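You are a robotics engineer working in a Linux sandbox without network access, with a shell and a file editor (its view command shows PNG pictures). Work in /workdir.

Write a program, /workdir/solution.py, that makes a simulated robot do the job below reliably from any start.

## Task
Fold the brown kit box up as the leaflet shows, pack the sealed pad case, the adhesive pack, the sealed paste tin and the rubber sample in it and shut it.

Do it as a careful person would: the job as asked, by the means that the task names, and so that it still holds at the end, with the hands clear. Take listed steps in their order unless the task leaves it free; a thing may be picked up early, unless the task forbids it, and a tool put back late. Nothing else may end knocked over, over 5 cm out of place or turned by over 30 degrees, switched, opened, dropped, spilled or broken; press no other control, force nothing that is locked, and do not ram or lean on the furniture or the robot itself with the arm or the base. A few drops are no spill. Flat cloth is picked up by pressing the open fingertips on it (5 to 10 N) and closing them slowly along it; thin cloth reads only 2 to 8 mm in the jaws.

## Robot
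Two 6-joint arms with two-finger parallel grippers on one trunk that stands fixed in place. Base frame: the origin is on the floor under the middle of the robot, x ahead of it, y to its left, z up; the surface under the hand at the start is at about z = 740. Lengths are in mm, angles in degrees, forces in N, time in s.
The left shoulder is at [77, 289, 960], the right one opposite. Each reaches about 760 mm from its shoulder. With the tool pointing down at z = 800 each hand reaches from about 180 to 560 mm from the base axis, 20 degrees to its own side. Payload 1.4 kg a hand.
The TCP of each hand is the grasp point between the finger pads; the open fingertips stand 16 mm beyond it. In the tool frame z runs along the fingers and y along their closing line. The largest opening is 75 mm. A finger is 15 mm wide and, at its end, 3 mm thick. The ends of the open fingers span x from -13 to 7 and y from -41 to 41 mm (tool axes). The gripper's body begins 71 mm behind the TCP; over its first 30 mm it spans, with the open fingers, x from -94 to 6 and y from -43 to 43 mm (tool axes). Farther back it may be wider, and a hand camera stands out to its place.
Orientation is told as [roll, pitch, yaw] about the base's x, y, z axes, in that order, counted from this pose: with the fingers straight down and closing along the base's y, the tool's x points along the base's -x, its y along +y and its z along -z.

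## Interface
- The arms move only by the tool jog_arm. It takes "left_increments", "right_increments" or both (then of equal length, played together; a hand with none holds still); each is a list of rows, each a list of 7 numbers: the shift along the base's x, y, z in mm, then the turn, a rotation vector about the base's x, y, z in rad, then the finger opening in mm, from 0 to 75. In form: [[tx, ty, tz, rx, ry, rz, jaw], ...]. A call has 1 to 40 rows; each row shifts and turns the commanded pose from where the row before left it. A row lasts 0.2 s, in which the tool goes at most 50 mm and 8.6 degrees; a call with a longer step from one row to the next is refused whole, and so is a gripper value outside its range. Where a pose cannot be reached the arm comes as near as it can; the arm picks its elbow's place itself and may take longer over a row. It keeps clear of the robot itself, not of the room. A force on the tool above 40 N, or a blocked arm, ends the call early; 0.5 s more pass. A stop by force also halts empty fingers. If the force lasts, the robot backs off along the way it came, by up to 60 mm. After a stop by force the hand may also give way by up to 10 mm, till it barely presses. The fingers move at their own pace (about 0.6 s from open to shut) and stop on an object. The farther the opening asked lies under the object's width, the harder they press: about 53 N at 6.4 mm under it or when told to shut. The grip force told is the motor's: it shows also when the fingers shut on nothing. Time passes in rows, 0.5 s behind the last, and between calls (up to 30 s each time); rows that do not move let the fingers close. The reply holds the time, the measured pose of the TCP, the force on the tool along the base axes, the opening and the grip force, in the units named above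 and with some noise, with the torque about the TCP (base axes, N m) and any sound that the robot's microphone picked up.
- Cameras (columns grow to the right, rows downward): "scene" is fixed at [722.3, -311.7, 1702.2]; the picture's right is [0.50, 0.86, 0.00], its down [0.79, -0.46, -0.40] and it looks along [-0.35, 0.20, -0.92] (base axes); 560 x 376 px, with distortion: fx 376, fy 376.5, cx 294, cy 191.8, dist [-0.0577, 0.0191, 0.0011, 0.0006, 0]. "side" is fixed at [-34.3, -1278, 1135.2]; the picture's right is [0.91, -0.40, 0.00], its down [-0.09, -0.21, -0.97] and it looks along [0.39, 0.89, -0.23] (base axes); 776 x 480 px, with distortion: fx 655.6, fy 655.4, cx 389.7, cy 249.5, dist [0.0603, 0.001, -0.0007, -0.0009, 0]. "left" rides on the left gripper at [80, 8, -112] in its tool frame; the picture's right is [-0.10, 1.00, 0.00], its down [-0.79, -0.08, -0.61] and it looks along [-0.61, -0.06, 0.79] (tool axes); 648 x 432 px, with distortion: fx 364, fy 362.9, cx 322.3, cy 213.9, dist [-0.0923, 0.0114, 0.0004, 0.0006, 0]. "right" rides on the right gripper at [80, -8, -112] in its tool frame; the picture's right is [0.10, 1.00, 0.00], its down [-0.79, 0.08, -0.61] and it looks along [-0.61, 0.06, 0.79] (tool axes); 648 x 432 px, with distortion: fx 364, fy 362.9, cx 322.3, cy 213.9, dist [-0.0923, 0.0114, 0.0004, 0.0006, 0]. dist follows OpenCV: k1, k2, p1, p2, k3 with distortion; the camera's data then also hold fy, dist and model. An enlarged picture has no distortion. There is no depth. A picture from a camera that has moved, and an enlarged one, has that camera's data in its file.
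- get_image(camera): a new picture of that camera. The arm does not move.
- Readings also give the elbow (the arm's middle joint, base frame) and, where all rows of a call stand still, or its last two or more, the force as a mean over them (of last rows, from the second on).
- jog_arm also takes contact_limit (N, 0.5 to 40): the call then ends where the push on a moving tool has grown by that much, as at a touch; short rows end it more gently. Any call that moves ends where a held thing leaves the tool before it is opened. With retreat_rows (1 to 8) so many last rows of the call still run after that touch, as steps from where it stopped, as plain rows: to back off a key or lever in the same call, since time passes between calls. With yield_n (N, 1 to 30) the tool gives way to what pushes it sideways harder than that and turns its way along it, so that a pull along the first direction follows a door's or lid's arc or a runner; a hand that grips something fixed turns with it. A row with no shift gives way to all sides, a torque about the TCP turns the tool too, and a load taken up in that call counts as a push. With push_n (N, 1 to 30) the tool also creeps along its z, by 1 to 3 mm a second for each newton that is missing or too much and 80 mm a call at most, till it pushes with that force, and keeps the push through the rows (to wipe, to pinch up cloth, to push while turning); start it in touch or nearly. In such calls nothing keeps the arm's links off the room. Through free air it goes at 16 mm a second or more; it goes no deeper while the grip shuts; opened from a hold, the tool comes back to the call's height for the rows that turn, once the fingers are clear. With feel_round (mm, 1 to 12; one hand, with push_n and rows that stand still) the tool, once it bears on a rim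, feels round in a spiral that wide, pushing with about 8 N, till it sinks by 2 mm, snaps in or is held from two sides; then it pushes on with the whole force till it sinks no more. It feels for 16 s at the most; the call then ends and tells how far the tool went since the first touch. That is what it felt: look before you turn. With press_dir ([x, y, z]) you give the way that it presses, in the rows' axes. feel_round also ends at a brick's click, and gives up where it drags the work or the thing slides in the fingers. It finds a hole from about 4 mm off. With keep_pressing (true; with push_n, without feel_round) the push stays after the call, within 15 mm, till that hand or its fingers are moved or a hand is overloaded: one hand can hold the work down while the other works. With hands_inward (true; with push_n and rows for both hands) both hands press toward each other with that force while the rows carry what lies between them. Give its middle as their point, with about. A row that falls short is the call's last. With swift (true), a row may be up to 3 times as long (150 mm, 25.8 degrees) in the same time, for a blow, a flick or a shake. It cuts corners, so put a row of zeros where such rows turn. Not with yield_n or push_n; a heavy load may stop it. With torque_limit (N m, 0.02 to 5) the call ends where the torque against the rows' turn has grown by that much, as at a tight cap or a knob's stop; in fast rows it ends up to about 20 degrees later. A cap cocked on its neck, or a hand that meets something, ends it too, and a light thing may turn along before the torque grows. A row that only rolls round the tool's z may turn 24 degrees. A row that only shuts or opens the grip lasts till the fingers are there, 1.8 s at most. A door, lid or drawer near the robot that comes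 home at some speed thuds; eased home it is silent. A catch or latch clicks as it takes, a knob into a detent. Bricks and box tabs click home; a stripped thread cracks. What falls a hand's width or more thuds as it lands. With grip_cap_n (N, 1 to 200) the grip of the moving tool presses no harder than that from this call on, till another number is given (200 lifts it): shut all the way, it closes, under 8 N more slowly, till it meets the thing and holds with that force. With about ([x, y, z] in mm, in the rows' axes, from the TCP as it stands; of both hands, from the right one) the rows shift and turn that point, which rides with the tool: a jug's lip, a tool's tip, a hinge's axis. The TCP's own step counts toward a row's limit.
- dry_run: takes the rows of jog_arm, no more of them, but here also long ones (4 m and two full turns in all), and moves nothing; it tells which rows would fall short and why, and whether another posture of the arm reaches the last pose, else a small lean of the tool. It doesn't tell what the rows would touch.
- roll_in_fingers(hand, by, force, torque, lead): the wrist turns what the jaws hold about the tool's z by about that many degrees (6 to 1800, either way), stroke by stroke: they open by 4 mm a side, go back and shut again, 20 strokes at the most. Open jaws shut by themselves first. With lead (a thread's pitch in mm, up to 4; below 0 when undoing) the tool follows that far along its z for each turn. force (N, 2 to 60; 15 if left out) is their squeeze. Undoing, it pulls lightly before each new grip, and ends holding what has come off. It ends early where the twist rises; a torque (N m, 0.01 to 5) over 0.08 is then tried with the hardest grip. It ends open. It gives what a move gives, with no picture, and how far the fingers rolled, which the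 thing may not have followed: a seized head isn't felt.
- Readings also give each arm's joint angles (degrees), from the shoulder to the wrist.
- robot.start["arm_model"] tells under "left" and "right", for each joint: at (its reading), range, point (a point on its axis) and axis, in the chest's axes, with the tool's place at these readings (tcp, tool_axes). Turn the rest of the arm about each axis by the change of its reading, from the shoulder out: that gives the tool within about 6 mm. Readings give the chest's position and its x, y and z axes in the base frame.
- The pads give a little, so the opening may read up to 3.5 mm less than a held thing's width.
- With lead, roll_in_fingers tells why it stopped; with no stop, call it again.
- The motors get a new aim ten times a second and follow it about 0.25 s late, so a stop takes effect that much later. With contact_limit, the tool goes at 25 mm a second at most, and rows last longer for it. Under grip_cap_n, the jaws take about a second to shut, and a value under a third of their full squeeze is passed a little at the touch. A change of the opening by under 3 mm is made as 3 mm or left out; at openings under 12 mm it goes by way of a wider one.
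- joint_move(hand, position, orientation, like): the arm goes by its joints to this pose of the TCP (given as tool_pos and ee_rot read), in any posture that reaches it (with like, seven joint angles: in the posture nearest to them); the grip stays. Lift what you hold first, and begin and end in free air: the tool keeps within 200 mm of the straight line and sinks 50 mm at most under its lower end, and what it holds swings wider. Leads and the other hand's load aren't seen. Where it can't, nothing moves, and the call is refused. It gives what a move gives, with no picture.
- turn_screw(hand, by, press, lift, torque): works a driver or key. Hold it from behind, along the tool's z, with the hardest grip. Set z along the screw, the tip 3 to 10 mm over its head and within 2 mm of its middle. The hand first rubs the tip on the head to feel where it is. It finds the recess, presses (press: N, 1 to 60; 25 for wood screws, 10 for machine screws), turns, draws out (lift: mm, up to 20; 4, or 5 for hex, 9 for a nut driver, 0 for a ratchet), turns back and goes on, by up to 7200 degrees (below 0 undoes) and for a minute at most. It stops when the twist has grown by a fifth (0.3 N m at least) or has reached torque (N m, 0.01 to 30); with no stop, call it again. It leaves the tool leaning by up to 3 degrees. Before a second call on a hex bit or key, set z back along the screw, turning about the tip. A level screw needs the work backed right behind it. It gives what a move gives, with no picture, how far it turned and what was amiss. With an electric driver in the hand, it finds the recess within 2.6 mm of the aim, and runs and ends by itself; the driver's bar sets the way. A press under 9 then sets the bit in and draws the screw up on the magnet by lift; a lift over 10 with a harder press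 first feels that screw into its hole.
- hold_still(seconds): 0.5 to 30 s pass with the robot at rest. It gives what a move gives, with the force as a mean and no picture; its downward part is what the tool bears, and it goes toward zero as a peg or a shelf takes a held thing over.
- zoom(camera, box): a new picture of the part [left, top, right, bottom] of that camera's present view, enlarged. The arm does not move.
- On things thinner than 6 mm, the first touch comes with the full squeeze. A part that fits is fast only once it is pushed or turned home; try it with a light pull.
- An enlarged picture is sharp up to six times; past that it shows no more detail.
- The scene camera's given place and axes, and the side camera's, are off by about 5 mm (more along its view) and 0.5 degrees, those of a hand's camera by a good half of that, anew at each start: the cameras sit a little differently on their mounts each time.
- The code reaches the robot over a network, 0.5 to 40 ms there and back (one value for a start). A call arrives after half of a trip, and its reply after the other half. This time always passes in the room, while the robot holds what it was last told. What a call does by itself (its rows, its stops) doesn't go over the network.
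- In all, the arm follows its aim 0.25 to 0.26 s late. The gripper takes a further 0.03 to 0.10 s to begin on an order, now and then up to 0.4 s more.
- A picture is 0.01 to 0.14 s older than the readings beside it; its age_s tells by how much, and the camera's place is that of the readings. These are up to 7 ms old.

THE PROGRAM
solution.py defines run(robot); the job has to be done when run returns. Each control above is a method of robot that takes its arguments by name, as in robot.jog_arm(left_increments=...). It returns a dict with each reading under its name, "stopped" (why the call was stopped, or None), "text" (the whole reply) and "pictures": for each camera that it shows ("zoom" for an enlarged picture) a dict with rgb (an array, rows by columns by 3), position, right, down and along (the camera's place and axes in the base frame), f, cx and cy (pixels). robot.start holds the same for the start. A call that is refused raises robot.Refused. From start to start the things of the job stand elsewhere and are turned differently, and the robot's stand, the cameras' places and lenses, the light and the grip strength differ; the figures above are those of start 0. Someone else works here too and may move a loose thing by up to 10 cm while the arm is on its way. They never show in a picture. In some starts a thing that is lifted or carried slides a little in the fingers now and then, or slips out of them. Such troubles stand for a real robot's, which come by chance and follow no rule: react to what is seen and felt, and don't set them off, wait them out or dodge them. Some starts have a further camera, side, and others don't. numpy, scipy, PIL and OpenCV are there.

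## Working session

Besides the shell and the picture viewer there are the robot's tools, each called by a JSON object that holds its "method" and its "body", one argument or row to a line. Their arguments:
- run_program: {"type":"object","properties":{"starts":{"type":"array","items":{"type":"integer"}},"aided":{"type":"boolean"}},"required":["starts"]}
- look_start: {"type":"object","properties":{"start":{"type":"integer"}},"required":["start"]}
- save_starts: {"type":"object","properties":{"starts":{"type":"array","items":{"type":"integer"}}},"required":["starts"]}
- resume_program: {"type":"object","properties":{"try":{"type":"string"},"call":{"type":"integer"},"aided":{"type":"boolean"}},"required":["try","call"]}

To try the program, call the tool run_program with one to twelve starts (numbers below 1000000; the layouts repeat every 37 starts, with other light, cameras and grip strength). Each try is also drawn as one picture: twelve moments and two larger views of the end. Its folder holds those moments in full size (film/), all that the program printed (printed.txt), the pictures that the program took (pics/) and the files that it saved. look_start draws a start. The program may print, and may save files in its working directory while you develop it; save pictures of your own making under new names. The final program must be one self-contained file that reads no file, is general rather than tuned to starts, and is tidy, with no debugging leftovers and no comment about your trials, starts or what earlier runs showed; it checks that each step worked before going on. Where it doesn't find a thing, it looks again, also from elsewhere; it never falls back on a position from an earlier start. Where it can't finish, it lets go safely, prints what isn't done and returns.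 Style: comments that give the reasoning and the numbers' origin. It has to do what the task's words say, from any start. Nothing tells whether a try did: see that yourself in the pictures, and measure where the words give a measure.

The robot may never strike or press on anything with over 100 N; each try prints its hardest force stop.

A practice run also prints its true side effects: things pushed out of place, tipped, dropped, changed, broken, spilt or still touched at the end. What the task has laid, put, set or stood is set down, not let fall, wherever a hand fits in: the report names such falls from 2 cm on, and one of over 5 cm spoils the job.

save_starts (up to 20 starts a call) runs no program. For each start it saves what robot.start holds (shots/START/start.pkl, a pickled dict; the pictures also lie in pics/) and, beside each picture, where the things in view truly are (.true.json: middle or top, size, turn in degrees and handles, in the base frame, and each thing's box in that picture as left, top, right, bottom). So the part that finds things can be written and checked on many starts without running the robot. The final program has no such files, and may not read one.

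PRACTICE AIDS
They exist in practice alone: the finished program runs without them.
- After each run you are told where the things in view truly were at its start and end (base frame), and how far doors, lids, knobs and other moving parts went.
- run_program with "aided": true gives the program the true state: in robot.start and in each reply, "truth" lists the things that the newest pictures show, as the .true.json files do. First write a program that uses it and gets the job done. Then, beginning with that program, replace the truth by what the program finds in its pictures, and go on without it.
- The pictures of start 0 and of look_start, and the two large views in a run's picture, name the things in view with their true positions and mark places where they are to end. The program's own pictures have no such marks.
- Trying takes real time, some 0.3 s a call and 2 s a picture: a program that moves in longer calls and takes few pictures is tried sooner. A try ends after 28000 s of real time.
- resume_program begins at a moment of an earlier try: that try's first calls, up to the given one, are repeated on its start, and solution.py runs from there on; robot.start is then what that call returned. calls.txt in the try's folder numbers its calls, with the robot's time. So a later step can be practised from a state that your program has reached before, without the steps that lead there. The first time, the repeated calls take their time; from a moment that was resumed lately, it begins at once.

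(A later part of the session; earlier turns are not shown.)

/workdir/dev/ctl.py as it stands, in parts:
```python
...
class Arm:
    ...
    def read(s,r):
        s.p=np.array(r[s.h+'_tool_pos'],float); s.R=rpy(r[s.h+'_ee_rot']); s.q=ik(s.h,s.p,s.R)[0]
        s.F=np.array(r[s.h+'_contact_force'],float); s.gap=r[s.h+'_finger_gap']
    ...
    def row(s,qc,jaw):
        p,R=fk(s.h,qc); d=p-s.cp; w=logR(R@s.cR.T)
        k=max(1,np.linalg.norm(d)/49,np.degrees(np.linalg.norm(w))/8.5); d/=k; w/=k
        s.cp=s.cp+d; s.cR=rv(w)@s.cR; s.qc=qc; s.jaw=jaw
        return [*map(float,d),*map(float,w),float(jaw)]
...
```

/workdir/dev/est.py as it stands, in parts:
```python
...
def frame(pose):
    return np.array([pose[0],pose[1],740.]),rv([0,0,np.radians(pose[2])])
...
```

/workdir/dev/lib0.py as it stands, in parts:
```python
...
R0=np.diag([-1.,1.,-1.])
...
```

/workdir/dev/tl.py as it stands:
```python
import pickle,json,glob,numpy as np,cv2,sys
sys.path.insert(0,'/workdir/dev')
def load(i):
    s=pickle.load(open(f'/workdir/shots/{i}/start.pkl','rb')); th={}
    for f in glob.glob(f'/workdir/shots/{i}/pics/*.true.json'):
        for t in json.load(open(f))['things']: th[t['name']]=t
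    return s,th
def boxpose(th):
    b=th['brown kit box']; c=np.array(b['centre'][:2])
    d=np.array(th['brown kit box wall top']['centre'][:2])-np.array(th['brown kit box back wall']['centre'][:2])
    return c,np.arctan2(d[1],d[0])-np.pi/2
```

```bash
cd /workdir; python3 - <<'E'
import pickle,json,numpy as np
s=pickle.load(open('shots/12/start.pkl','rb'))
for h in ('left','right'): print(h,[j['range'] for j in s['arm_model'][h]['joints']] if 'joints' in s['arm_model'][h] else s['arm_model'][h])
print(s.keys())
exec(open('dev/tl.py').read())
for i in range(37):
    s,th=load(i)
    try:
        c,y=boxpose(th); print(i,c,round((np.degrees(y)+180)%360-180),end=' | ')
    except Exception as e: print(i,'err',end=' | ')
E
sed -n 1,60p dev/e8.py
```

```text
left {'at': [17.94, 15.57, 0.0, 87.92, 76.27, 90.59, 17.5], 'range': [[-148.0, 173.0], [-88.0, 118.0], [0.0, 0.0], [2.0, 175.0], [-88.0, 88.0], [2.0, 178.0], [-118.0, 118.0]], 'point': [[60.0, 300.0, -40.9], [79.0, 293.8, 0.0], [79.0, 293.8, 0.0], [146.4, 272.0, 254.3], [386.4, 194.3, 255.5], [424.3, 182.0, 181.7], [387.0, 194.5, 146.2]], 'axis': [[0.0, 0.0, -1.0], [0.3081, 0.9514, 0.0], [0.0, 0.0, 0.0], [0.3081, 0.9514, 0.0], [0.3081, 0.9514, 0.0], [0.9513, -0.3081, 0.0043], [-0.0072, -0.0085, 0.9999]], 'slides': [False, False, False, False, False, False, False], 'tcp': [343.9, 195.9, 14.9], 'tool_axes': [[-0.9999, 0.0078, -0.0071], [0.0078, 0.9999, 0.0085], [0.0072, 0.0085, -0.9999]]}
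right {'at': [45.08, 18.59, 0.0, 89.43, 71.46, 90.71, 44.56], 'range': [[-148.0, 173.0], [-88.0, 118.0], [0.0, 0.0], [2.0, 175.0], [-88.0, 88.0], [2.0, 178.0], [-118.0, 118.0]], 'point': [[60.0, -300.0, -40.9], [74.1, -285.8, 0.0], [74.1, -285.8, 0.0], [133.5, -226.2, 250.2], [311.1, -48.1, 231.5], [339.5, -19.7, 157.9], [312.2, -47.7, 122.2]], 'axis': [[0.0, 0.0, 1.0], [-0.7081, 0.7061, 0.0], [0.0, 0.0, 0.0], [-0.7081, 0.7061, 0.0], [-0.7081, 0.7061, 0.0], [-0.706, -0.7081, -0.0091], [0.0152, -0.0023, -0.9999]], 'slides': [False, False, False, False, False, False, False], 'tcp': [270.2, -48.4, -9.4], 'tool_axes': [[-0.9998, -0.0092, -0.0152], [-0.0091, 1.0, -0.0024], [0.0152, -0.0023, -0.9999]]}
dict_keys(['stopped', 'text', 'time_s', 'left_tool_pos', 'left_ee_rot', 'left_contact_force', 'left_ft_torque', 'left_finger_gap', 'left_grip_force', 'left_joint angles', 'left_elbow', 'right_tool_pos', 'right_ee_rot', 'right_contact_force', 'right_ft_torque', 'right_finger_gap', 'right_grip_force', 'right_joint angles', 'right_elbow', 'chest position', 'chest axes', 'pictures', 'arm_model'])
0 [ 434. -173.] 2 | 1 [ 487. -228.] 19 | 2 [ 380. -113.] 11 | 3 [410. -85.] -3 | 4 [ 342. -186.] 9 | 5 [ 395. -190.] -15 | 6 [435. -67.] -14 | 7 [ 404. -225.] -10 | 8 [ 367. -127.] -18 | 9 [ 427. -192.] 13 | 10 [ 435. -178.] -4 | 11 [ 403. -174.] -35 | 12 [446. -69.] 4 | 13 [ 413. -274.] 7 | 14 [442. -72.] -9 | 15 [ 440. -104.] 15 | 16 [ 397. -194.] 0 | 17 [ 504. -156.] -3 | 18 [349. -91.] 9 | 19 [ 460. -237.] -30 | 20 [ 418. -260.] -9 | 21 [ 432. -239.] -10 | 22 [ 344. -228.] -1 | 23 [ 490. -192.] 2 | 24 [401. -66.] -16 | 25 [ 510. -188.] -32 | 26 [ 443. -145.] -6 | 27 [ 498. -229.] -24 | 28 [410. -86.] 4 | 29 [475. -53.] 4 | 30 [528. -64.] -18 | 31 [ 380. -146.] -4 | 32 [ 421. -223.] 3 |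 33 [ 395. -208.] -20 | 34 [ 414. -182.] 0 | 35 [ 452. -202.] -18 | 36 [ 324. -185.] -5 | def run(robot):
    b=rig(robot); r=b.r; c,Rb=frame(b.w['pose']); ya=b.w['pose'][2]; P=lambda *x:c+Rb@x; V=lambda *x:Rb@x; A=b.a['right']
    ax=V(0,1,0)
    def pose(roll,gap,ui,zi=3,Fz=18,jaw=None,m=1):
        R=rv(np.radians(roll)*ax)@tool(ya+90); e=rv(np.radians(roll)*ax)@V(-1,0,0)
        F=np.array([0,0,-Fz]); return dict(p=P(ui,0,zi)+e*gap/2,R=R,jaw=gap if jaw is None else jaw,F=np.r_[F,m*np.cross(-e*gap/2,F)])
    b.go(right=pose(-2.5,75,-73,40,0)); b.go(right=pose(-2.5,75,-73,7,0),speed=10); b.settle('right')
    r.get_image(camera='side')
    b.go(right=pose(-2.5,75,-73,1,1,m=0),speed=4,still=0); b.go(right=pose(-2.5,75,-73,3,15),speed=4); b.rep('right')
    def st(roll,gap,*a,still=1,**k):
        b.go(right=pose(roll,gap,*a,**k),speed=5,grip_cap_n=12,still=still); p,R=A.tip(); d=Rb.T@R[:,2]
        print(roll,ang(b,'rs'),Rb.T@(p-c),'roll %.1f'%np.degrees(np.arctan2(-d[0],-d[2])),'gap',A.gap,b.last['right_grip_force'],Rb.T@A.push(),tb(b)[0]-b.w['t0'][0],tb(b)[1:])
    st(-2,70,-73,jaw=0,still=6); ck(b,'sq')
    for roll in (3,8,14,20,27,34,42):
        st(roll,A.gap,-73,jaw=0)
        if roll in (8,20,42): zoom_at(r,'side',P(-115,0,15),70)
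    ck(b,'r42'); st(42,A.gap,-73,3,8,jaw=A.gap+8);  st(30,75,-73,3,5); st(20,75,-73,3,5);b.go(right=dict(p=P(-110,0,80),F=[0,0,0])); print(ang(b,'rs'))
    b.last=r.hold_still(seconds=10); print(ang(b,'rs')); ck(b,'end')
```

```bash
mkdir -p /workdir/src; cd /workdir/src
cat > 1_kin.py <<'E'
"""Folds the kit box, packs the four things in it and shuts it.

Lengths are in mm, angles in degrees, forces in N, moments in N mm.
"""
from collections import namedtuple
from itertools import product

import cv2
import numpy as np
from scipy.optimize import least_squares
from scipy.spatial.transform import Rotation

HANDS = ('left', 'right')
SIDE = {'left': 1, 'right': -1}
OTHER = {'left': 'right', 'right': 'left'}
TABLE = 740.
EX, EY, UP = np.eye(3)


class Trouble(Exception):
    """A step that cannot be done or did not work."""


# ---------------------------------------------------------------- geometry

def sin(a):
    return np.sin(np.radians(a))


def cos(a):
    return np.cos(np.radians(a))


def atan(y, x):
    return np.degrees(np.arctan2(y, x))


def wrap(a):
    return (a + 180) % 360 - 180


def norm(v):
    return np.linalg.norm(v, axis=-1)


def dot(a, b):
    return (a * b).sum(-1)


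def cross(a, b):
    return a[..., [1, 2, 0]] * b[..., [2, 0, 1]] - a[..., [2, 0, 1]] * b[..., [1, 2, 0]]


def turn(vector):
    """Rotation matrix of a rotation vector given in degrees."""
    return Rotation.from_rotvec(vector, degrees=True).as_matrix()


def turn_of(R):
    return Rotation.from_matrix(R).as_rotvec(degrees=True)


DOWN = np.diag([-1., 1., -1.])    # tool axes at roll = pitch = yaw = 0


def tool(yaw, tilt=0., toward=0.):
    """Tool axes with the fingers leaning by `tilt` so that they point toward that azimuth."""
    return turn(tilt * np.array([sin(toward), -cos(toward), 0])) @ turn(yaw * UP) @ DOWN


# ---------------------------------------------------------------- the arms
# Link sizes follow from robot.start["arm_model"]. All poses below are those of the point
# between the fingertips, 16 mm beyond the TCP.

TIP = np.array([0, 0, 16.])
WRIST = np.array([-44, 0, -182.4])
UPPER, FORE, LINK, CRANK = 264., 252.2, 74., 13.77
Q_LOW = np.array([-148, -88, CRANK + 4, -88, -88, -118])
Q_HIGH = np.array([148, 118, 175, 88, 88, 118])


def shoulder(hand):
    return np.array([60, 300. * SIDE[hand], 960])


def ik(hand, p, R):
    """Joint angles for poses, and how much reach is left."""
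    w = p + R @ WRIST - shoulder(hand)
    az = atan(w[..., 1], w[..., 0])
    e = np.stack([cos(az), sin(az), 0 * az], -1)
    z = R[..., 2]
    pitch = atan(dot(z, e), z[..., 2]) % 360
    r, h = dot(w, e) - 20 - LINK * sin(pitch), w[..., 2] - LINK * cos(pitch)
    bend = np.degrees(np.arccos(np.clip((r * r + h * h - UPPER ** 2 - FORE ** 2) / (2 * UPPER * FORE), -1, 1)))
    j2 = atan(r, h) - atan(FORE * sin(bend), UPPER + FORE * cos(bend))
    j5 = np.degrees(np.arcsin(np.clip(dot(z, cross(UP, e)), -1, 1)))
    x0 = e * cos(pitch)[..., None] - UP * sin(pitch)[..., None]
    j6 = atan(dot(R[..., 0], cross(z, x0)), dot(R[..., 0], x0))
    q = np.stack([-SIDE[hand] * az, j2, bend + CRANK, pitch - j2 - bend - CRANK, j5, j6], -1)
    return q, UPPER + FORE - np.hypot(r, h)


def fk(hand, q):
    """Pose for joint angles, with a point on each joint's axis and that axis."""
    j1, j2, j3, j4, j5, j6 = np.moveaxis(np.asarray(q)[..., None], -2, 0)
    e = cos(j1) * EX - SIDE[hand] * sin(j1) * EY
    n = cross(UP, e)

    def along(a):
        return e * sin(a) + UP * cos(a)

    base = shoulder(hand) + 0 * e
    elbow = base + 20 * e + UPPER * along(j2)
    fourth = elbow + FORE * along(j2 + j3 - CRANK)
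    wrist = fourth + LINK * along(j2 + j3 + j4)
    z = along(j2 + j3 + j4) * cos(j5) + n * sin(j5)
    x0 = along(j2 + j3 + j4 + 90)
    x = x0 * cos(j6) + cross(z, x0) * sin(j6)
    R = np.stack([x, cross(z, x), z], -1)
    points = np.stack([base, base + 20 * e, elbow, fourth, wrist, wrist], -2)
    axes = np.stack([0 * e - SIDE[hand] * UP, n, n, n, -x0, z], -2)
    return wrist - R @ WRIST, R, points, axes


# The joints are springs with dry friction and some play (N m/rad and degrees, from comparing
# commands, readings and pictures).
STIFF = np.array([80, 80, 80, 10, 10, 10.])
DRAG_UP = np.array([.28, 1.3, .6, .7, .72, .58])
DRAG_DOWN = np.array([.3, 1.2, 1.2, .72, .72, .72])
LASH = np.array([.17, .09, .04, .07, .1, .12])
SAG = np.array([0, .04, .07, .1, .1, 0])        # degrees per N m of gravity
DROOP = np.array([0, 0, 0, .1, .1, .4])         # play that gravity takes up
MASS = np.array([0, 1.2, 1., .45, .4, .65])

# What differs from start to start, with its spread: the joints' zeros (6), the camera's place and
# turn on its mount (3 + 3), the arm's place and turn on the trunk (3 + 3).
CAL_SPREAD = np.r_[.6, .6, .6, 3.5, 3.5, 3.5, 3, 3, 3, .3, .3, .3, 14, 8, 8, .7, 1, .3]


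def sag(hand, q):
    """How far gravity bends the links past the motors' readings."""
    p, R, P, A = fk(hand, q)
    centres = np.concatenate([P[..., :1, :], (P[..., 1:4, :] + P[..., 2:5, :]) / 2,
                              (P[..., 4, :] + 20 * R[..., 2])[..., None, :], (p + R @ [-40, 0, -96])[..., None, :]], -2)
    outboard = np.triu(np.ones((6, 6))) * MASS
    lever = outboard @ centres - outboard.sum(1)[:, None] * P
    torque = 9.81e-3 * (lever[..., 0] * A[..., 1] - lever[..., 1] * A[..., 0])
    return SAG * torque + DROOP * np.tanh(torque / .05)


def play(lag):
    return -LASH * np.clip(lag / [.25, 1, .6, .6, .6, .5], -1, 1)


def true_pose(hand, q, cal):
    p, R = fk(hand, q + cal[:6])[:2]
    foot, B = shoulder(hand) - 40 * UP, turn(cal[15:])
    return foot + (p - foot) @ B.T + cal[12:15], B @ R


def link_angles(hand, p, R, cal):
    foot, B = shoulder(hand) - 40 * UP, turn(cal[15:])
    q, slack = ik(hand, foot + (p - cal[12:15] - foot) @ B, B.T @ R)
    return q - cal[:6], slack


def give(hand, q, wrench):
    """How far past q the joints must be aimed for the tip to exert this force and moment."""
    p, _, P, A = fk(hand, q)
    moment = cross(p[..., None, :] - P, wrench[..., None, :3]) + wrench[..., None, 3:]
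    return np.degrees(dot(A, moment) / 1000 / STIFF)
E
cat > 2_box.py <<'E'


# ---------------------------------------------------------------- the box
# Box frame: origin on the table under the floor's middle, u across the blank (away from the robot),
# v along it toward the front wall. The outline was measured in pictures of the flat blank.

Panel = namedtuple('Panel', 'parent pivot axis outline')
CARD = 3.


def make_panels():
    def both(half):
        return half + [(-u, v) for u, v in half[::-1]]

    panels = {
        'floor': (None, (0, 0), (1, 0), both([(91.5, -86.5), (91.5, 86.5)])),
        'front': ('floor', (0, 86.5), (1, 0), both([(92.7, 86.5), (92.7, 139.5)])),
        'top': ('front', (0, 139.5), (1, 0), both([(88.9, 139.5), (88.5, 146.3)])),
        'inner': ('top', (0, 146.3), (1, 0),
                  both([(88.5, 146.3), (85.7, 196.7), (67.5, 196.7), (65.7, 199.5), (35, 199.5), (33.2, 196.7)])),
        'back': ('floor', (0, -86.5), (-1, 0), both([(91.7, -139.8), (91.7, -86.5)])),
        'lid': ('back', (0, -139.8), (-1, 0), both([(88, -302.8), (88, -139.8)])),
        'flap': ('lid', (0, -302.8), (-1, 0), both([(70.6, -347.8), (82.2, -302.8)])),
    }
    wall = [(91.5, -83.5), (144.3, -83.5), (144.3, 83.5), (91.5, 83.5)]
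    ear = [(94.8, 83.3), (142.5, 83.3), (142.5, 122.7), (132.4, 142.7), (94.8, 142.7)]
    wing = [(88, -296.3), (131.8, -279), (131.8, -195.5), (123.5, -178), (114.3, -163.5), (105, -154),
            (96, -147.5), (88, -146.5)]
    for name, s in (('near', -1), ('far', 1)):
        def mirrored(outline, t=1):
            return [(s * u, t * v) for u, v in outline][::s * t]

        panels[name] = ('floor', (s * 91.5, 0), (0, -s), mirrored(wall))
        panels[name + ' front ear'] = (name, (s * 118.6, 83.3), (1, 0), mirrored(ear))
        panels[name + ' back ear'] = (name, (s * 118.6, -83.3), (-1, 0), mirrored(ear, -1))
        panels[name + ' wing'] = ('lid', (s * 87, -237), (0, -s), mirrored(wing))
    return {name: Panel(parent, np.array([*pivot, CARD / 2]), np.array([*axis, 0.]), np.array(outline, float))
            for name, (parent, pivot, axis, outline) in panels.items()}


PANELS = make_panels()
HINGES = list(PANELS)[1:]
SLOTS = [np.array([(s * 32, 77.4), (s * 32, 82), (s * 68.7, 82), (s * 68.7, 77.4)][::s]) for s in (1, -1)]


def half_planes(outline):
    hull = cv2.convexHull(outline.astype(np.float32))[:, 0].astype(float)
    edge = np.roll(hull, -1, 0) - hull
    normal = np.c_[edge[:, 1], -edge[:, 0]] / norm(edge)[:, None]
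    return normal, dot(normal, hull)


BOUNDS = {name: half_planes(panel.outline) for name, panel in PANELS.items()}


class Box:
    """Where the box is (x, y, yaw) and how far each crease is folded."""

    def __init__(self, pose, angles=None):
        self.pose = np.array(pose, float)
        self.angles = dict.fromkeys(HINGES, 0.) | (angles or {})
        self.origin = np.array([*self.pose[:2], TABLE])
        self.axes = turn(self.pose[2] * UP)

    def point(self, *uvz):
        return self.origin + self.axes @ uvz

    def local(self, points):
        return (points - self.origin) @ self.axes

    def folded(self, angles):
        return Box(self.pose, self.angles | angles)

    def frames(self):
        """For each panel the turn and shift that take its points from the flat blank to the base frame."""
        frames = {'floor': (self.axes, self.origin)}
        for name in HINGES:
            parent, pivot, axis, _ = PANELS[name]
            Rp, tp = frames[parent]
            R = Rp @ turn(np.asarray(self.angles[name], float)[..., None] * axis)
            frames[name] = R, tp + Rp @ pivot - R @ pivot
        return frames

    def crease(self, name):
        """Middle of a crease, its axis, the way its panel points when flat, and the way at 90 degrees."""
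        parent, pivot, axis, _ = PANELS[name]
        R, t = self.frames()[parent]
        return t + R @ pivot, R @ axis, R @ cross(UP, axis), R @ UP

    def distances(self, points):
        """For each panel, how far the points (poses x points x 3) are from it, at least."""
        out = {}
        for name, (R, t) in self.frames().items():
            flat = (points - t[..., None, :]) @ R
            normal, offset = BOUNDS[name]
            beside = (flat[..., :2] @ normal.T - offset).max(-1)
            above = np.abs(flat[..., 2] - CARD / 2) - CARD / 2
            out[name] = np.hypot(np.maximum(beside, 0), np.maximum(above, 0))
        return out
E
cat > 3_plan.py <<'E'


# ---------------------------------------------------------------- room for the arms

# A key pose of a hand: tip, tool axes, finger opening, and the force and moment that it exerts.
# `folds` names the creases that this move changes, with their angles at this key.
Key = namedtuple('Key', 'p R jaw wrench folds', defaults=(np.zeros(6), {}))


def wrench_at(force, lever=np.zeros(3)):
    return np.r_[force, cross(lever, force)]


def finger_balls():
    """A finger is a flat wedge: straight on the camera's side, sloping at 45 degrees on the other."""
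    balls = []
    for depth in (1.3, 6, 11, 16, 22, 28, 35, 43, 52, 64):
        r = np.interp(depth, [0, 28, 52, 64], [2.5, 7.5, 18, 24]) / 2
        back = np.interp(depth, [0, 28, 52, 64], [-7, -33, -57, -88]) + 1.4 * r
        balls += [(x, r, -depth, r) for x in np.linspace(back, 6 - r, int((6 - r - back) / max(1.6 * r, 7)) + 2)]
    return np.array(balls)


FINGER = finger_balls()
FINGERS = 2 * len(FINGER)
PALM = np.array([(x, y, -91, 14) for x in (-6, -31, -56, -81) for y in (-31, 0, 31)]
                + [(-44, 0, z, 30) for z in (-121, -151, -182, -196)]
                + [(82, 0, -131, 22), (50, 0, -134, 10), (20, 0, -134, 10)])
RADII = np.r_[FINGER[:, 3], FINGER[:, 3], PALM[:, 3], 34, 34, 34, 36, 36, np.full(8, 36)]


def arm_balls(hand, q, jaw):
    """Centres of the balls that fill the fingers, the hand and the forearm; and the joints' points."""
    p, R, P, A = fk(hand, q)
    finger = FINGER[:, :3] + jaw[:, None, None] / 2 * EY
    own = np.concatenate([finger, finger * [1, -1, 1], np.broadcast_to(PALM[:, :3], (len(q), len(PALM), 3))], 1)
    links = [P[:, 4] - 30 * A[:, 4], P[:, 4] - 58 * A[:, 4], (P[:, 4] + P[:, 3]) / 2 - 45 * A[:, 4],
             P[:, 3] - 12 * A[:, 3], P[:, 3] + 12 * A[:, 3]]
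    links += [P[:, 3] + (P[:, 2] - P[:, 3]) * t for t in np.linspace(.12, 1, 8)]
    return np.concatenate([p[:, None] + own @ np.swapaxes(R, 1, 2), np.stack(links, 1)], 1), P


# The robot's own guard is coarser than that: it keeps the two wrists' joints 150 mm apart, and the
# arms 42 mm ahead of the platform under the trunk (both found with dry_run).
GUARD_RADII = np.r_[72, 72, np.full(6, 53), 25]


def guard_balls(balls, P):
    fore = [P[:, 3] + (P[:, 2] - P[:, 3]) * t for t in np.linspace(.2, 1, 6)]
    return np.stack([P[:, 4], P[:, 3], *fore, balls[:, FINGERS + 16]], 1)


def platform_gap(balls):
    out = np.stack([balls[..., 0] - 192, np.abs(balls[..., 1]) - 424, np.abs(balls[..., 2] - 825) - 45], -1)
    return norm(np.maximum(out, 0)) + np.minimum(out.max(-1), 0) - RADII


def between(keys, step, step_turn, step_force=np.inf):
    """The keys with poses put in between, as one Key of arrays. The first key is left out."""
    p, R, jaw, wrench = (np.array([key[i] for key in keys], float) for i in range(4))
    spin = turn_of(R[1:] @ np.swapaxes(R[:-1], 1, 2))
    counts = np.ceil(np.max([norm(np.diff(p, axis=0)) / step, norm(spin) / step_turn,
                             norm(np.diff(wrench[:, :3], axis=0)) / step_force], 0) + 1e-6).astype(int)
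    i = np.repeat(np.arange(len(counts)), counts)
    t = np.concatenate([np.arange(1, n + 1) / n for n in counts])

    def blend(values):
        return (values[i].T * (1 - t) + values[i + 1].T * t).T

    names = {name for key in keys for name in key.folds}
    folds = {name: blend(np.array([key.folds.get(name, np.nan) for key in keys])) for name in names}
    return Key(blend(p), turn(spin[i] * t[:, None]) @ R[i], blend(jaw), blend(wrench), folds)


class Room:
    """What is known of the bench, and how well a move fits in it."""

    def __init__(self, arms):
        self.arms = arms
        self.box = self.home = None      # home: where the flat blank lay
        self.things = {}
        self.why = {}

    def clutter_gap(self, balls):
        """Only the blank's first place is known to be free: the leaflet leans back from 30 mm beyond its
        far edge, and things up to 130 mm tall stand right behind the flap."""
        u, v, z = np.moveaxis(self.home.local(balls), -1, 0)
        leaflet = np.maximum((172 - u) * cos(12) + z * sin(12), z - 330)
        rack = np.maximum(v + 351, z - 135)
        gap = np.minimum(leaflet, rack)
        for thing in self.things.values():
            gap = np.minimum(gap, thing.distance(balls))
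        return gap - RADII

    def margin(self, hand, keys, touch=(), need=-np.inf, other=None):
        """The least room (mm; a joint's degree counts as 2) along the keys. The fingers may touch the
        panels named. The check stops as soon as the room is under `need`."""
        arm, path = self.arms[hand], between([keys[0], *keys], 15, 12)
        q, slack = link_angles(hand, path.p, path.R, arm.cal)
        aim = q + give(hand, q + arm.cal[:6], path.wrench)
        return self.margin_of_joints(hand, q, aim, path, touch, need, other, slack)

    def margin_of_joints(self, hand, q, aim, path, touch=(), need=-np.inf, other=None, slack=np.inf):
        arm = self.arms[hand]
        both = np.concatenate([q, aim])
        why = self.why = {'reach': np.min(slack) - 4, 'joints': 2 * np.minimum(both - Q_LOW, Q_HIGH - both).min() - 5}
        if min(why.values()) < need:
            return min(why.values())
        aimed, P = arm_balls(hand, aim, path.jaw)
        why['platform'] = platform_gap(aimed).min()
        why['strain'] = 105 - norm(fk(hand, aim)[0] - fk(hand, q)[0]).max()    # more counts as a blocked arm
        balls = arm.placed(arm_balls(hand, q + arm.cal[:6], path.jaw)[0])
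        height = balls[..., 2] - RADII - TABLE
        why['table'] = height[:, FINGERS:].min() - 6
        why['clutter'] = self.clutter_gap(balls).min()
        if min(why.values()) < need:
            return min(why.values())
        other_balls, other_guard = other or self.arms[OTHER[hand]].shape()
        why['guard'] = (norm(guard_balls(aimed, P)[:, :, None] - other_guard) - GUARD_RADII[:, None] - GUARD_RADII).min()
        near = norm(other_balls - balls.mean((0, 1))) < norm(balls - balls.mean((0, 1))).max() + 100
        if near.any():
            why['arm'] = (norm(balls[:, ::2, None] - other_balls[near]) - RADII[::2, None] - RADII[near]).min() - 10
        folds = {name: np.where(np.isnan(a), self.box.angles[name], a) for name, a in path.folds.items()}
        for name, distance in self.box.folded(folds).distances(balls).items():
            gap = distance - RADII
            why[name] = gap[:, FINGERS:].min() - 4 if name in touch else min(gap[:, FINGERS:].min() - 4, 2 * gap.min() - 4)
        return min(why.values())

    def best(self, options, enough=8.):
        """Of (cost, hand, keys, touch, ...) the one with most room, less its cost. Cheap ones come first."""
        chosen, score, room = None, -np.inf, -np.inf
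        for cost, make in sorted(options, key=lambda option: option[0]):
            if enough - cost <= score:
                break
            option = make()
            if option is None:
                continue
            margin = self.margin(*option[:3], need=max(score + cost, -4))
            if margin > -4 and min(margin, enough) - 3 * max(-margin, 0) - cost > score:
                chosen, score, room = option, min(margin, enough) - 3 * max(-margin, 0) - cost, margin
        return chosen, room
E
cat > 4_ctl.py <<'E'


# ---------------------------------------------------------------- driving the arms

# A hand camera's place (from the tip) and axes in the tool frame, from the task's figures.
MOUNT = {'left': (np.array([80, 8, -128.]), turn(np.degrees([-.4964, -.5474, 1.6015]))),
         'right': (np.array([80, -8, -128.]), turn(np.degrees([-.5333, -.4837, 1.4155])))}


class Arm:
    """Aims the joints beyond their goal by just what friction and the wanted force take away."""

    def __init__(self, hand, reply):
        self.hand = hand
        self.cal = np.zeros(18)
        self.jaw = 75.
        self.read(reply)
        self.restart()

    def read(self, reply):
        self.R = Rotation.from_euler('xyz', reply[self.hand + '_ee_rot'], degrees=True).as_matrix() @ DOWN
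        self.p = np.array(reply[self.hand + '_tool_pos']) + self.R @ TIP
        self.q = ik(self.hand, self.p, self.R)[0]
        self.gap = reply[self.hand + '_finger_gap']
        self.grip = reply[self.hand + '_grip_force']

    def restart(self):
        """After a stop the robot's command is where the hand stands."""
        self.sent = self.p, self.R
        self.aim, self.goal, self.drag, self.wrench = self.q, self.q, np.zeros(6), np.zeros(6)

    def links(self):
        return self.q + sag(self.hand, self.q) + play(self.aim - self.q)

    def pose(self):
        return true_pose(self.hand, self.links(), self.cal)

    def key(self):
        return Key(*true_pose(self.hand, self.goal + sag(self.hand, self.goal), self.cal), self.jaw, self.wrench)

    def placed(self, points):
        foot = shoulder(self.hand) - 40 * UP
        return foot + (points - foot) @ turn(self.cal[15:]).T + self.cal[12:15]

    def shape(self, key=None):
        """The arm's balls and the guard's, as it stands or at a key."""
        q, aim, jaw = self.goal, self.aim, self.jaw
        if key is not None:
            q, jaw = link_angles(self.hand, key.p, key.R, self.cal)[0], key.jaw
            aim = q + give(self.hand, q + self.cal[:6], key.wrench)
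        jaw = np.array([jaw])
        return (self.placed(arm_balls(self.hand, (q + self.cal[:6])[None], jaw)[0][0]),
                guard_balls(*arm_balls(self.hand, aim[None], jaw))[0])

    def rows_to(self, aim, jaw):
        p, R = fk(self.hand, aim)[:2]
        shift = (p - R @ TIP) - (self.sent[0] - self.sent[1] @ TIP)
        spin = turn_of(R @ self.sent[1].T)
        count = int(max(norm(shift) / 49, norm(spin) / 8.5)) + 1
        self.sent, self.aim, self.jaw = (p, R), aim, float(jaw)
        return [[*(shift / count).tolist(), *np.radians(spin / count).tolist(), self.jaw]] * count

    def rows(self, links, jaws, wrenches):
        rows = []
        for q, extra, jaw in zip(links - sag(self.hand, links), give(self.hand, links + self.cal[:6], wrenches), jaws):
            self.drag = np.clip(self.drag + 8 * (q - self.goal), -DRAG_DOWN - LASH, DRAG_UP + LASH)
            self.goal = q
            rows += self.rows_to(q + self.drag + extra, jaw)
        self.wrench = wrenches[-1]
        return rows

    def force(self):
        """The force that the tip exerts, from the joints' lag; friction makes it unsure by some 3 N."""
        weight = 1 / np.array([.45, 1.8, 1.3, .14, .14, .14]) * STIFF
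        per_newton = give(self.hand, np.tile(self.q, (3, 1)), np.eye(6)[:3])
        return np.linalg.lstsq((per_newton * weight).T, (self.aim - self.q) * weight, rcond=None)[0]


class Stopped(Trouble):
    """The robot ended a move early."""


class Rig:
    def __init__(self, robot):
        self.robot = robot
        self.reply = robot.start
        self.arms = {hand: Arm(hand, robot.start) for hand in HANDS}
        self.room = Room(self.arms)
        self.clicks = 0

    def take(self, reply):
        self.reply = reply
        for arm in self.arms.values():
            arm.read(reply)
        for name, value in reply.items():
            if name != 'text' and isinstance(value, str) and 'click' in value:
                self.clicks += 1

    def send(self, hand, rows, rest=0, **settings):
        arm = self.arms[hand]
        rows = rows + [[0.] * 6 + [arm.jaw]] * rest
        for i in range(0, len(rows), 40):
            self.take(self.robot.jog_arm(**{hand + '_increments': rows[i:i + 40]}, **settings))
            short = [f'{name}: {value}' for name, value in self.reply.items() if 'reach' in name]
            if self.reply['stopped'] or short:
                arm.jaw = rows[i:i + 40][-1][6]
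                arm.restart()
                raise Stopped(f"{hand} hand: {self.reply['stopped'] or short[0]}")

    def move(self, hand, keys, step=12., rest=0, **settings):
        """Straight through the keys, `step` mm a row."""
        arm = self.arms[hand]
        path = between([arm.key(), *keys], step, min(6., step / 2), 4)
        links = link_angles(hand, path.p, path.R, arm.cal)[0]
        self.send(hand, arm.rows(links, path.jaw, path.wrench), rest, **settings)

    def wait(self, seconds):
        self.take(self.robot.hold_still(seconds=seconds))

    def settle(self, hand, tolerance=.8):
        """Nudges the joints that friction has left short of their goal."""
        arm = self.arms[hand]
        for _ in range(4):
            if norm(arm.pose()[0] - arm.key().p) < tolerance:
                return
            lag = arm.aim - arm.q
            error = arm.goal - arm.q - play(lag)
            drag = np.where(error > 0, DRAG_UP, -DRAG_DOWN)
            # A joint that already pulls the right way needs only the rest added; any other has to
            # cross its friction first.
            aim = np.where(lag * np.sign(error) > .6 * np.abs(drag), arm.aim + error, arm.goal + .85 * drag)
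            aim = np.where(np.abs(error) > .06, aim, arm.aim)
            arm.drag = aim - arm.goal
            self.send(hand, arm.rows_to(aim, arm.jaw), 1)

    def route(self, hand, key):
        """A way through free air: up as far as needed, across by the joints, and down."""
        arm, best = self.arms[hand], (-np.inf, None)
        ends = [arm.key()._replace(wrench=np.zeros(6), folds={}), key]
        top = max(end.p[2] for end in ends)
        for height, inward, ahead in product((0, 40, 90, 150, 220), (0, 60), (0, 70)):
            vias = []
            for end in ends:
                toward = (shoulder(hand) - end.p) * [1, 1, 0]
                vias.append(end.p + (top + height - end.p[2]) * UP + inward * toward / norm(toward) + ahead * EX)
            points = np.array([ends[0].p, *vias, ends[1].p])
            corners = link_angles(hand, points, np.array([end.R for end in ends for _ in range(2)]), arm.cal)[0]
            links = []
            for a, b in zip(corners, corners[1:]):
                (p0, p1), (R0, R1) = fk(hand, np.array([a, b]))[:2]
                if np.abs(b - a).max() > .01:
                    count = int(max(norm(p1 - p0) / 35, norm(turn_of(R1 @ R0.T)) / 7, np.abs(b - a).max() / 7)) + 1
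                    links += list(np.linspace(a, b, count + 1)[1:])
            links = np.array(links or [corners[-1]])
            jaws = np.interp(np.linspace(0, 1, len(links) + 1)[1:], [.3, .7], [arm.jaw, key.jaw])
            fine = np.concatenate([(links + np.r_[corners[:1], links[:-1]]) / 2, links])
            margin = self.room.margin_of_joints(hand, fine, fine, Key(None, None, np.r_[jaws, jaws]))
            if margin > best[0] + 1:
                best = margin, (links, jaws)
            if margin > 6:
                break
        return best

    def travel(self, hand, key, rest=0):
        margin, (links, jaws) = self.route(hand, key)
        if margin < -6:
            raise Trouble(f'no free way for the {hand} hand')
        self.send(hand, self.arms[hand].rows(links, jaws, np.zeros((len(links), 6))), rest, grip_cap_n=200)
E
```

```text
(no output)
```

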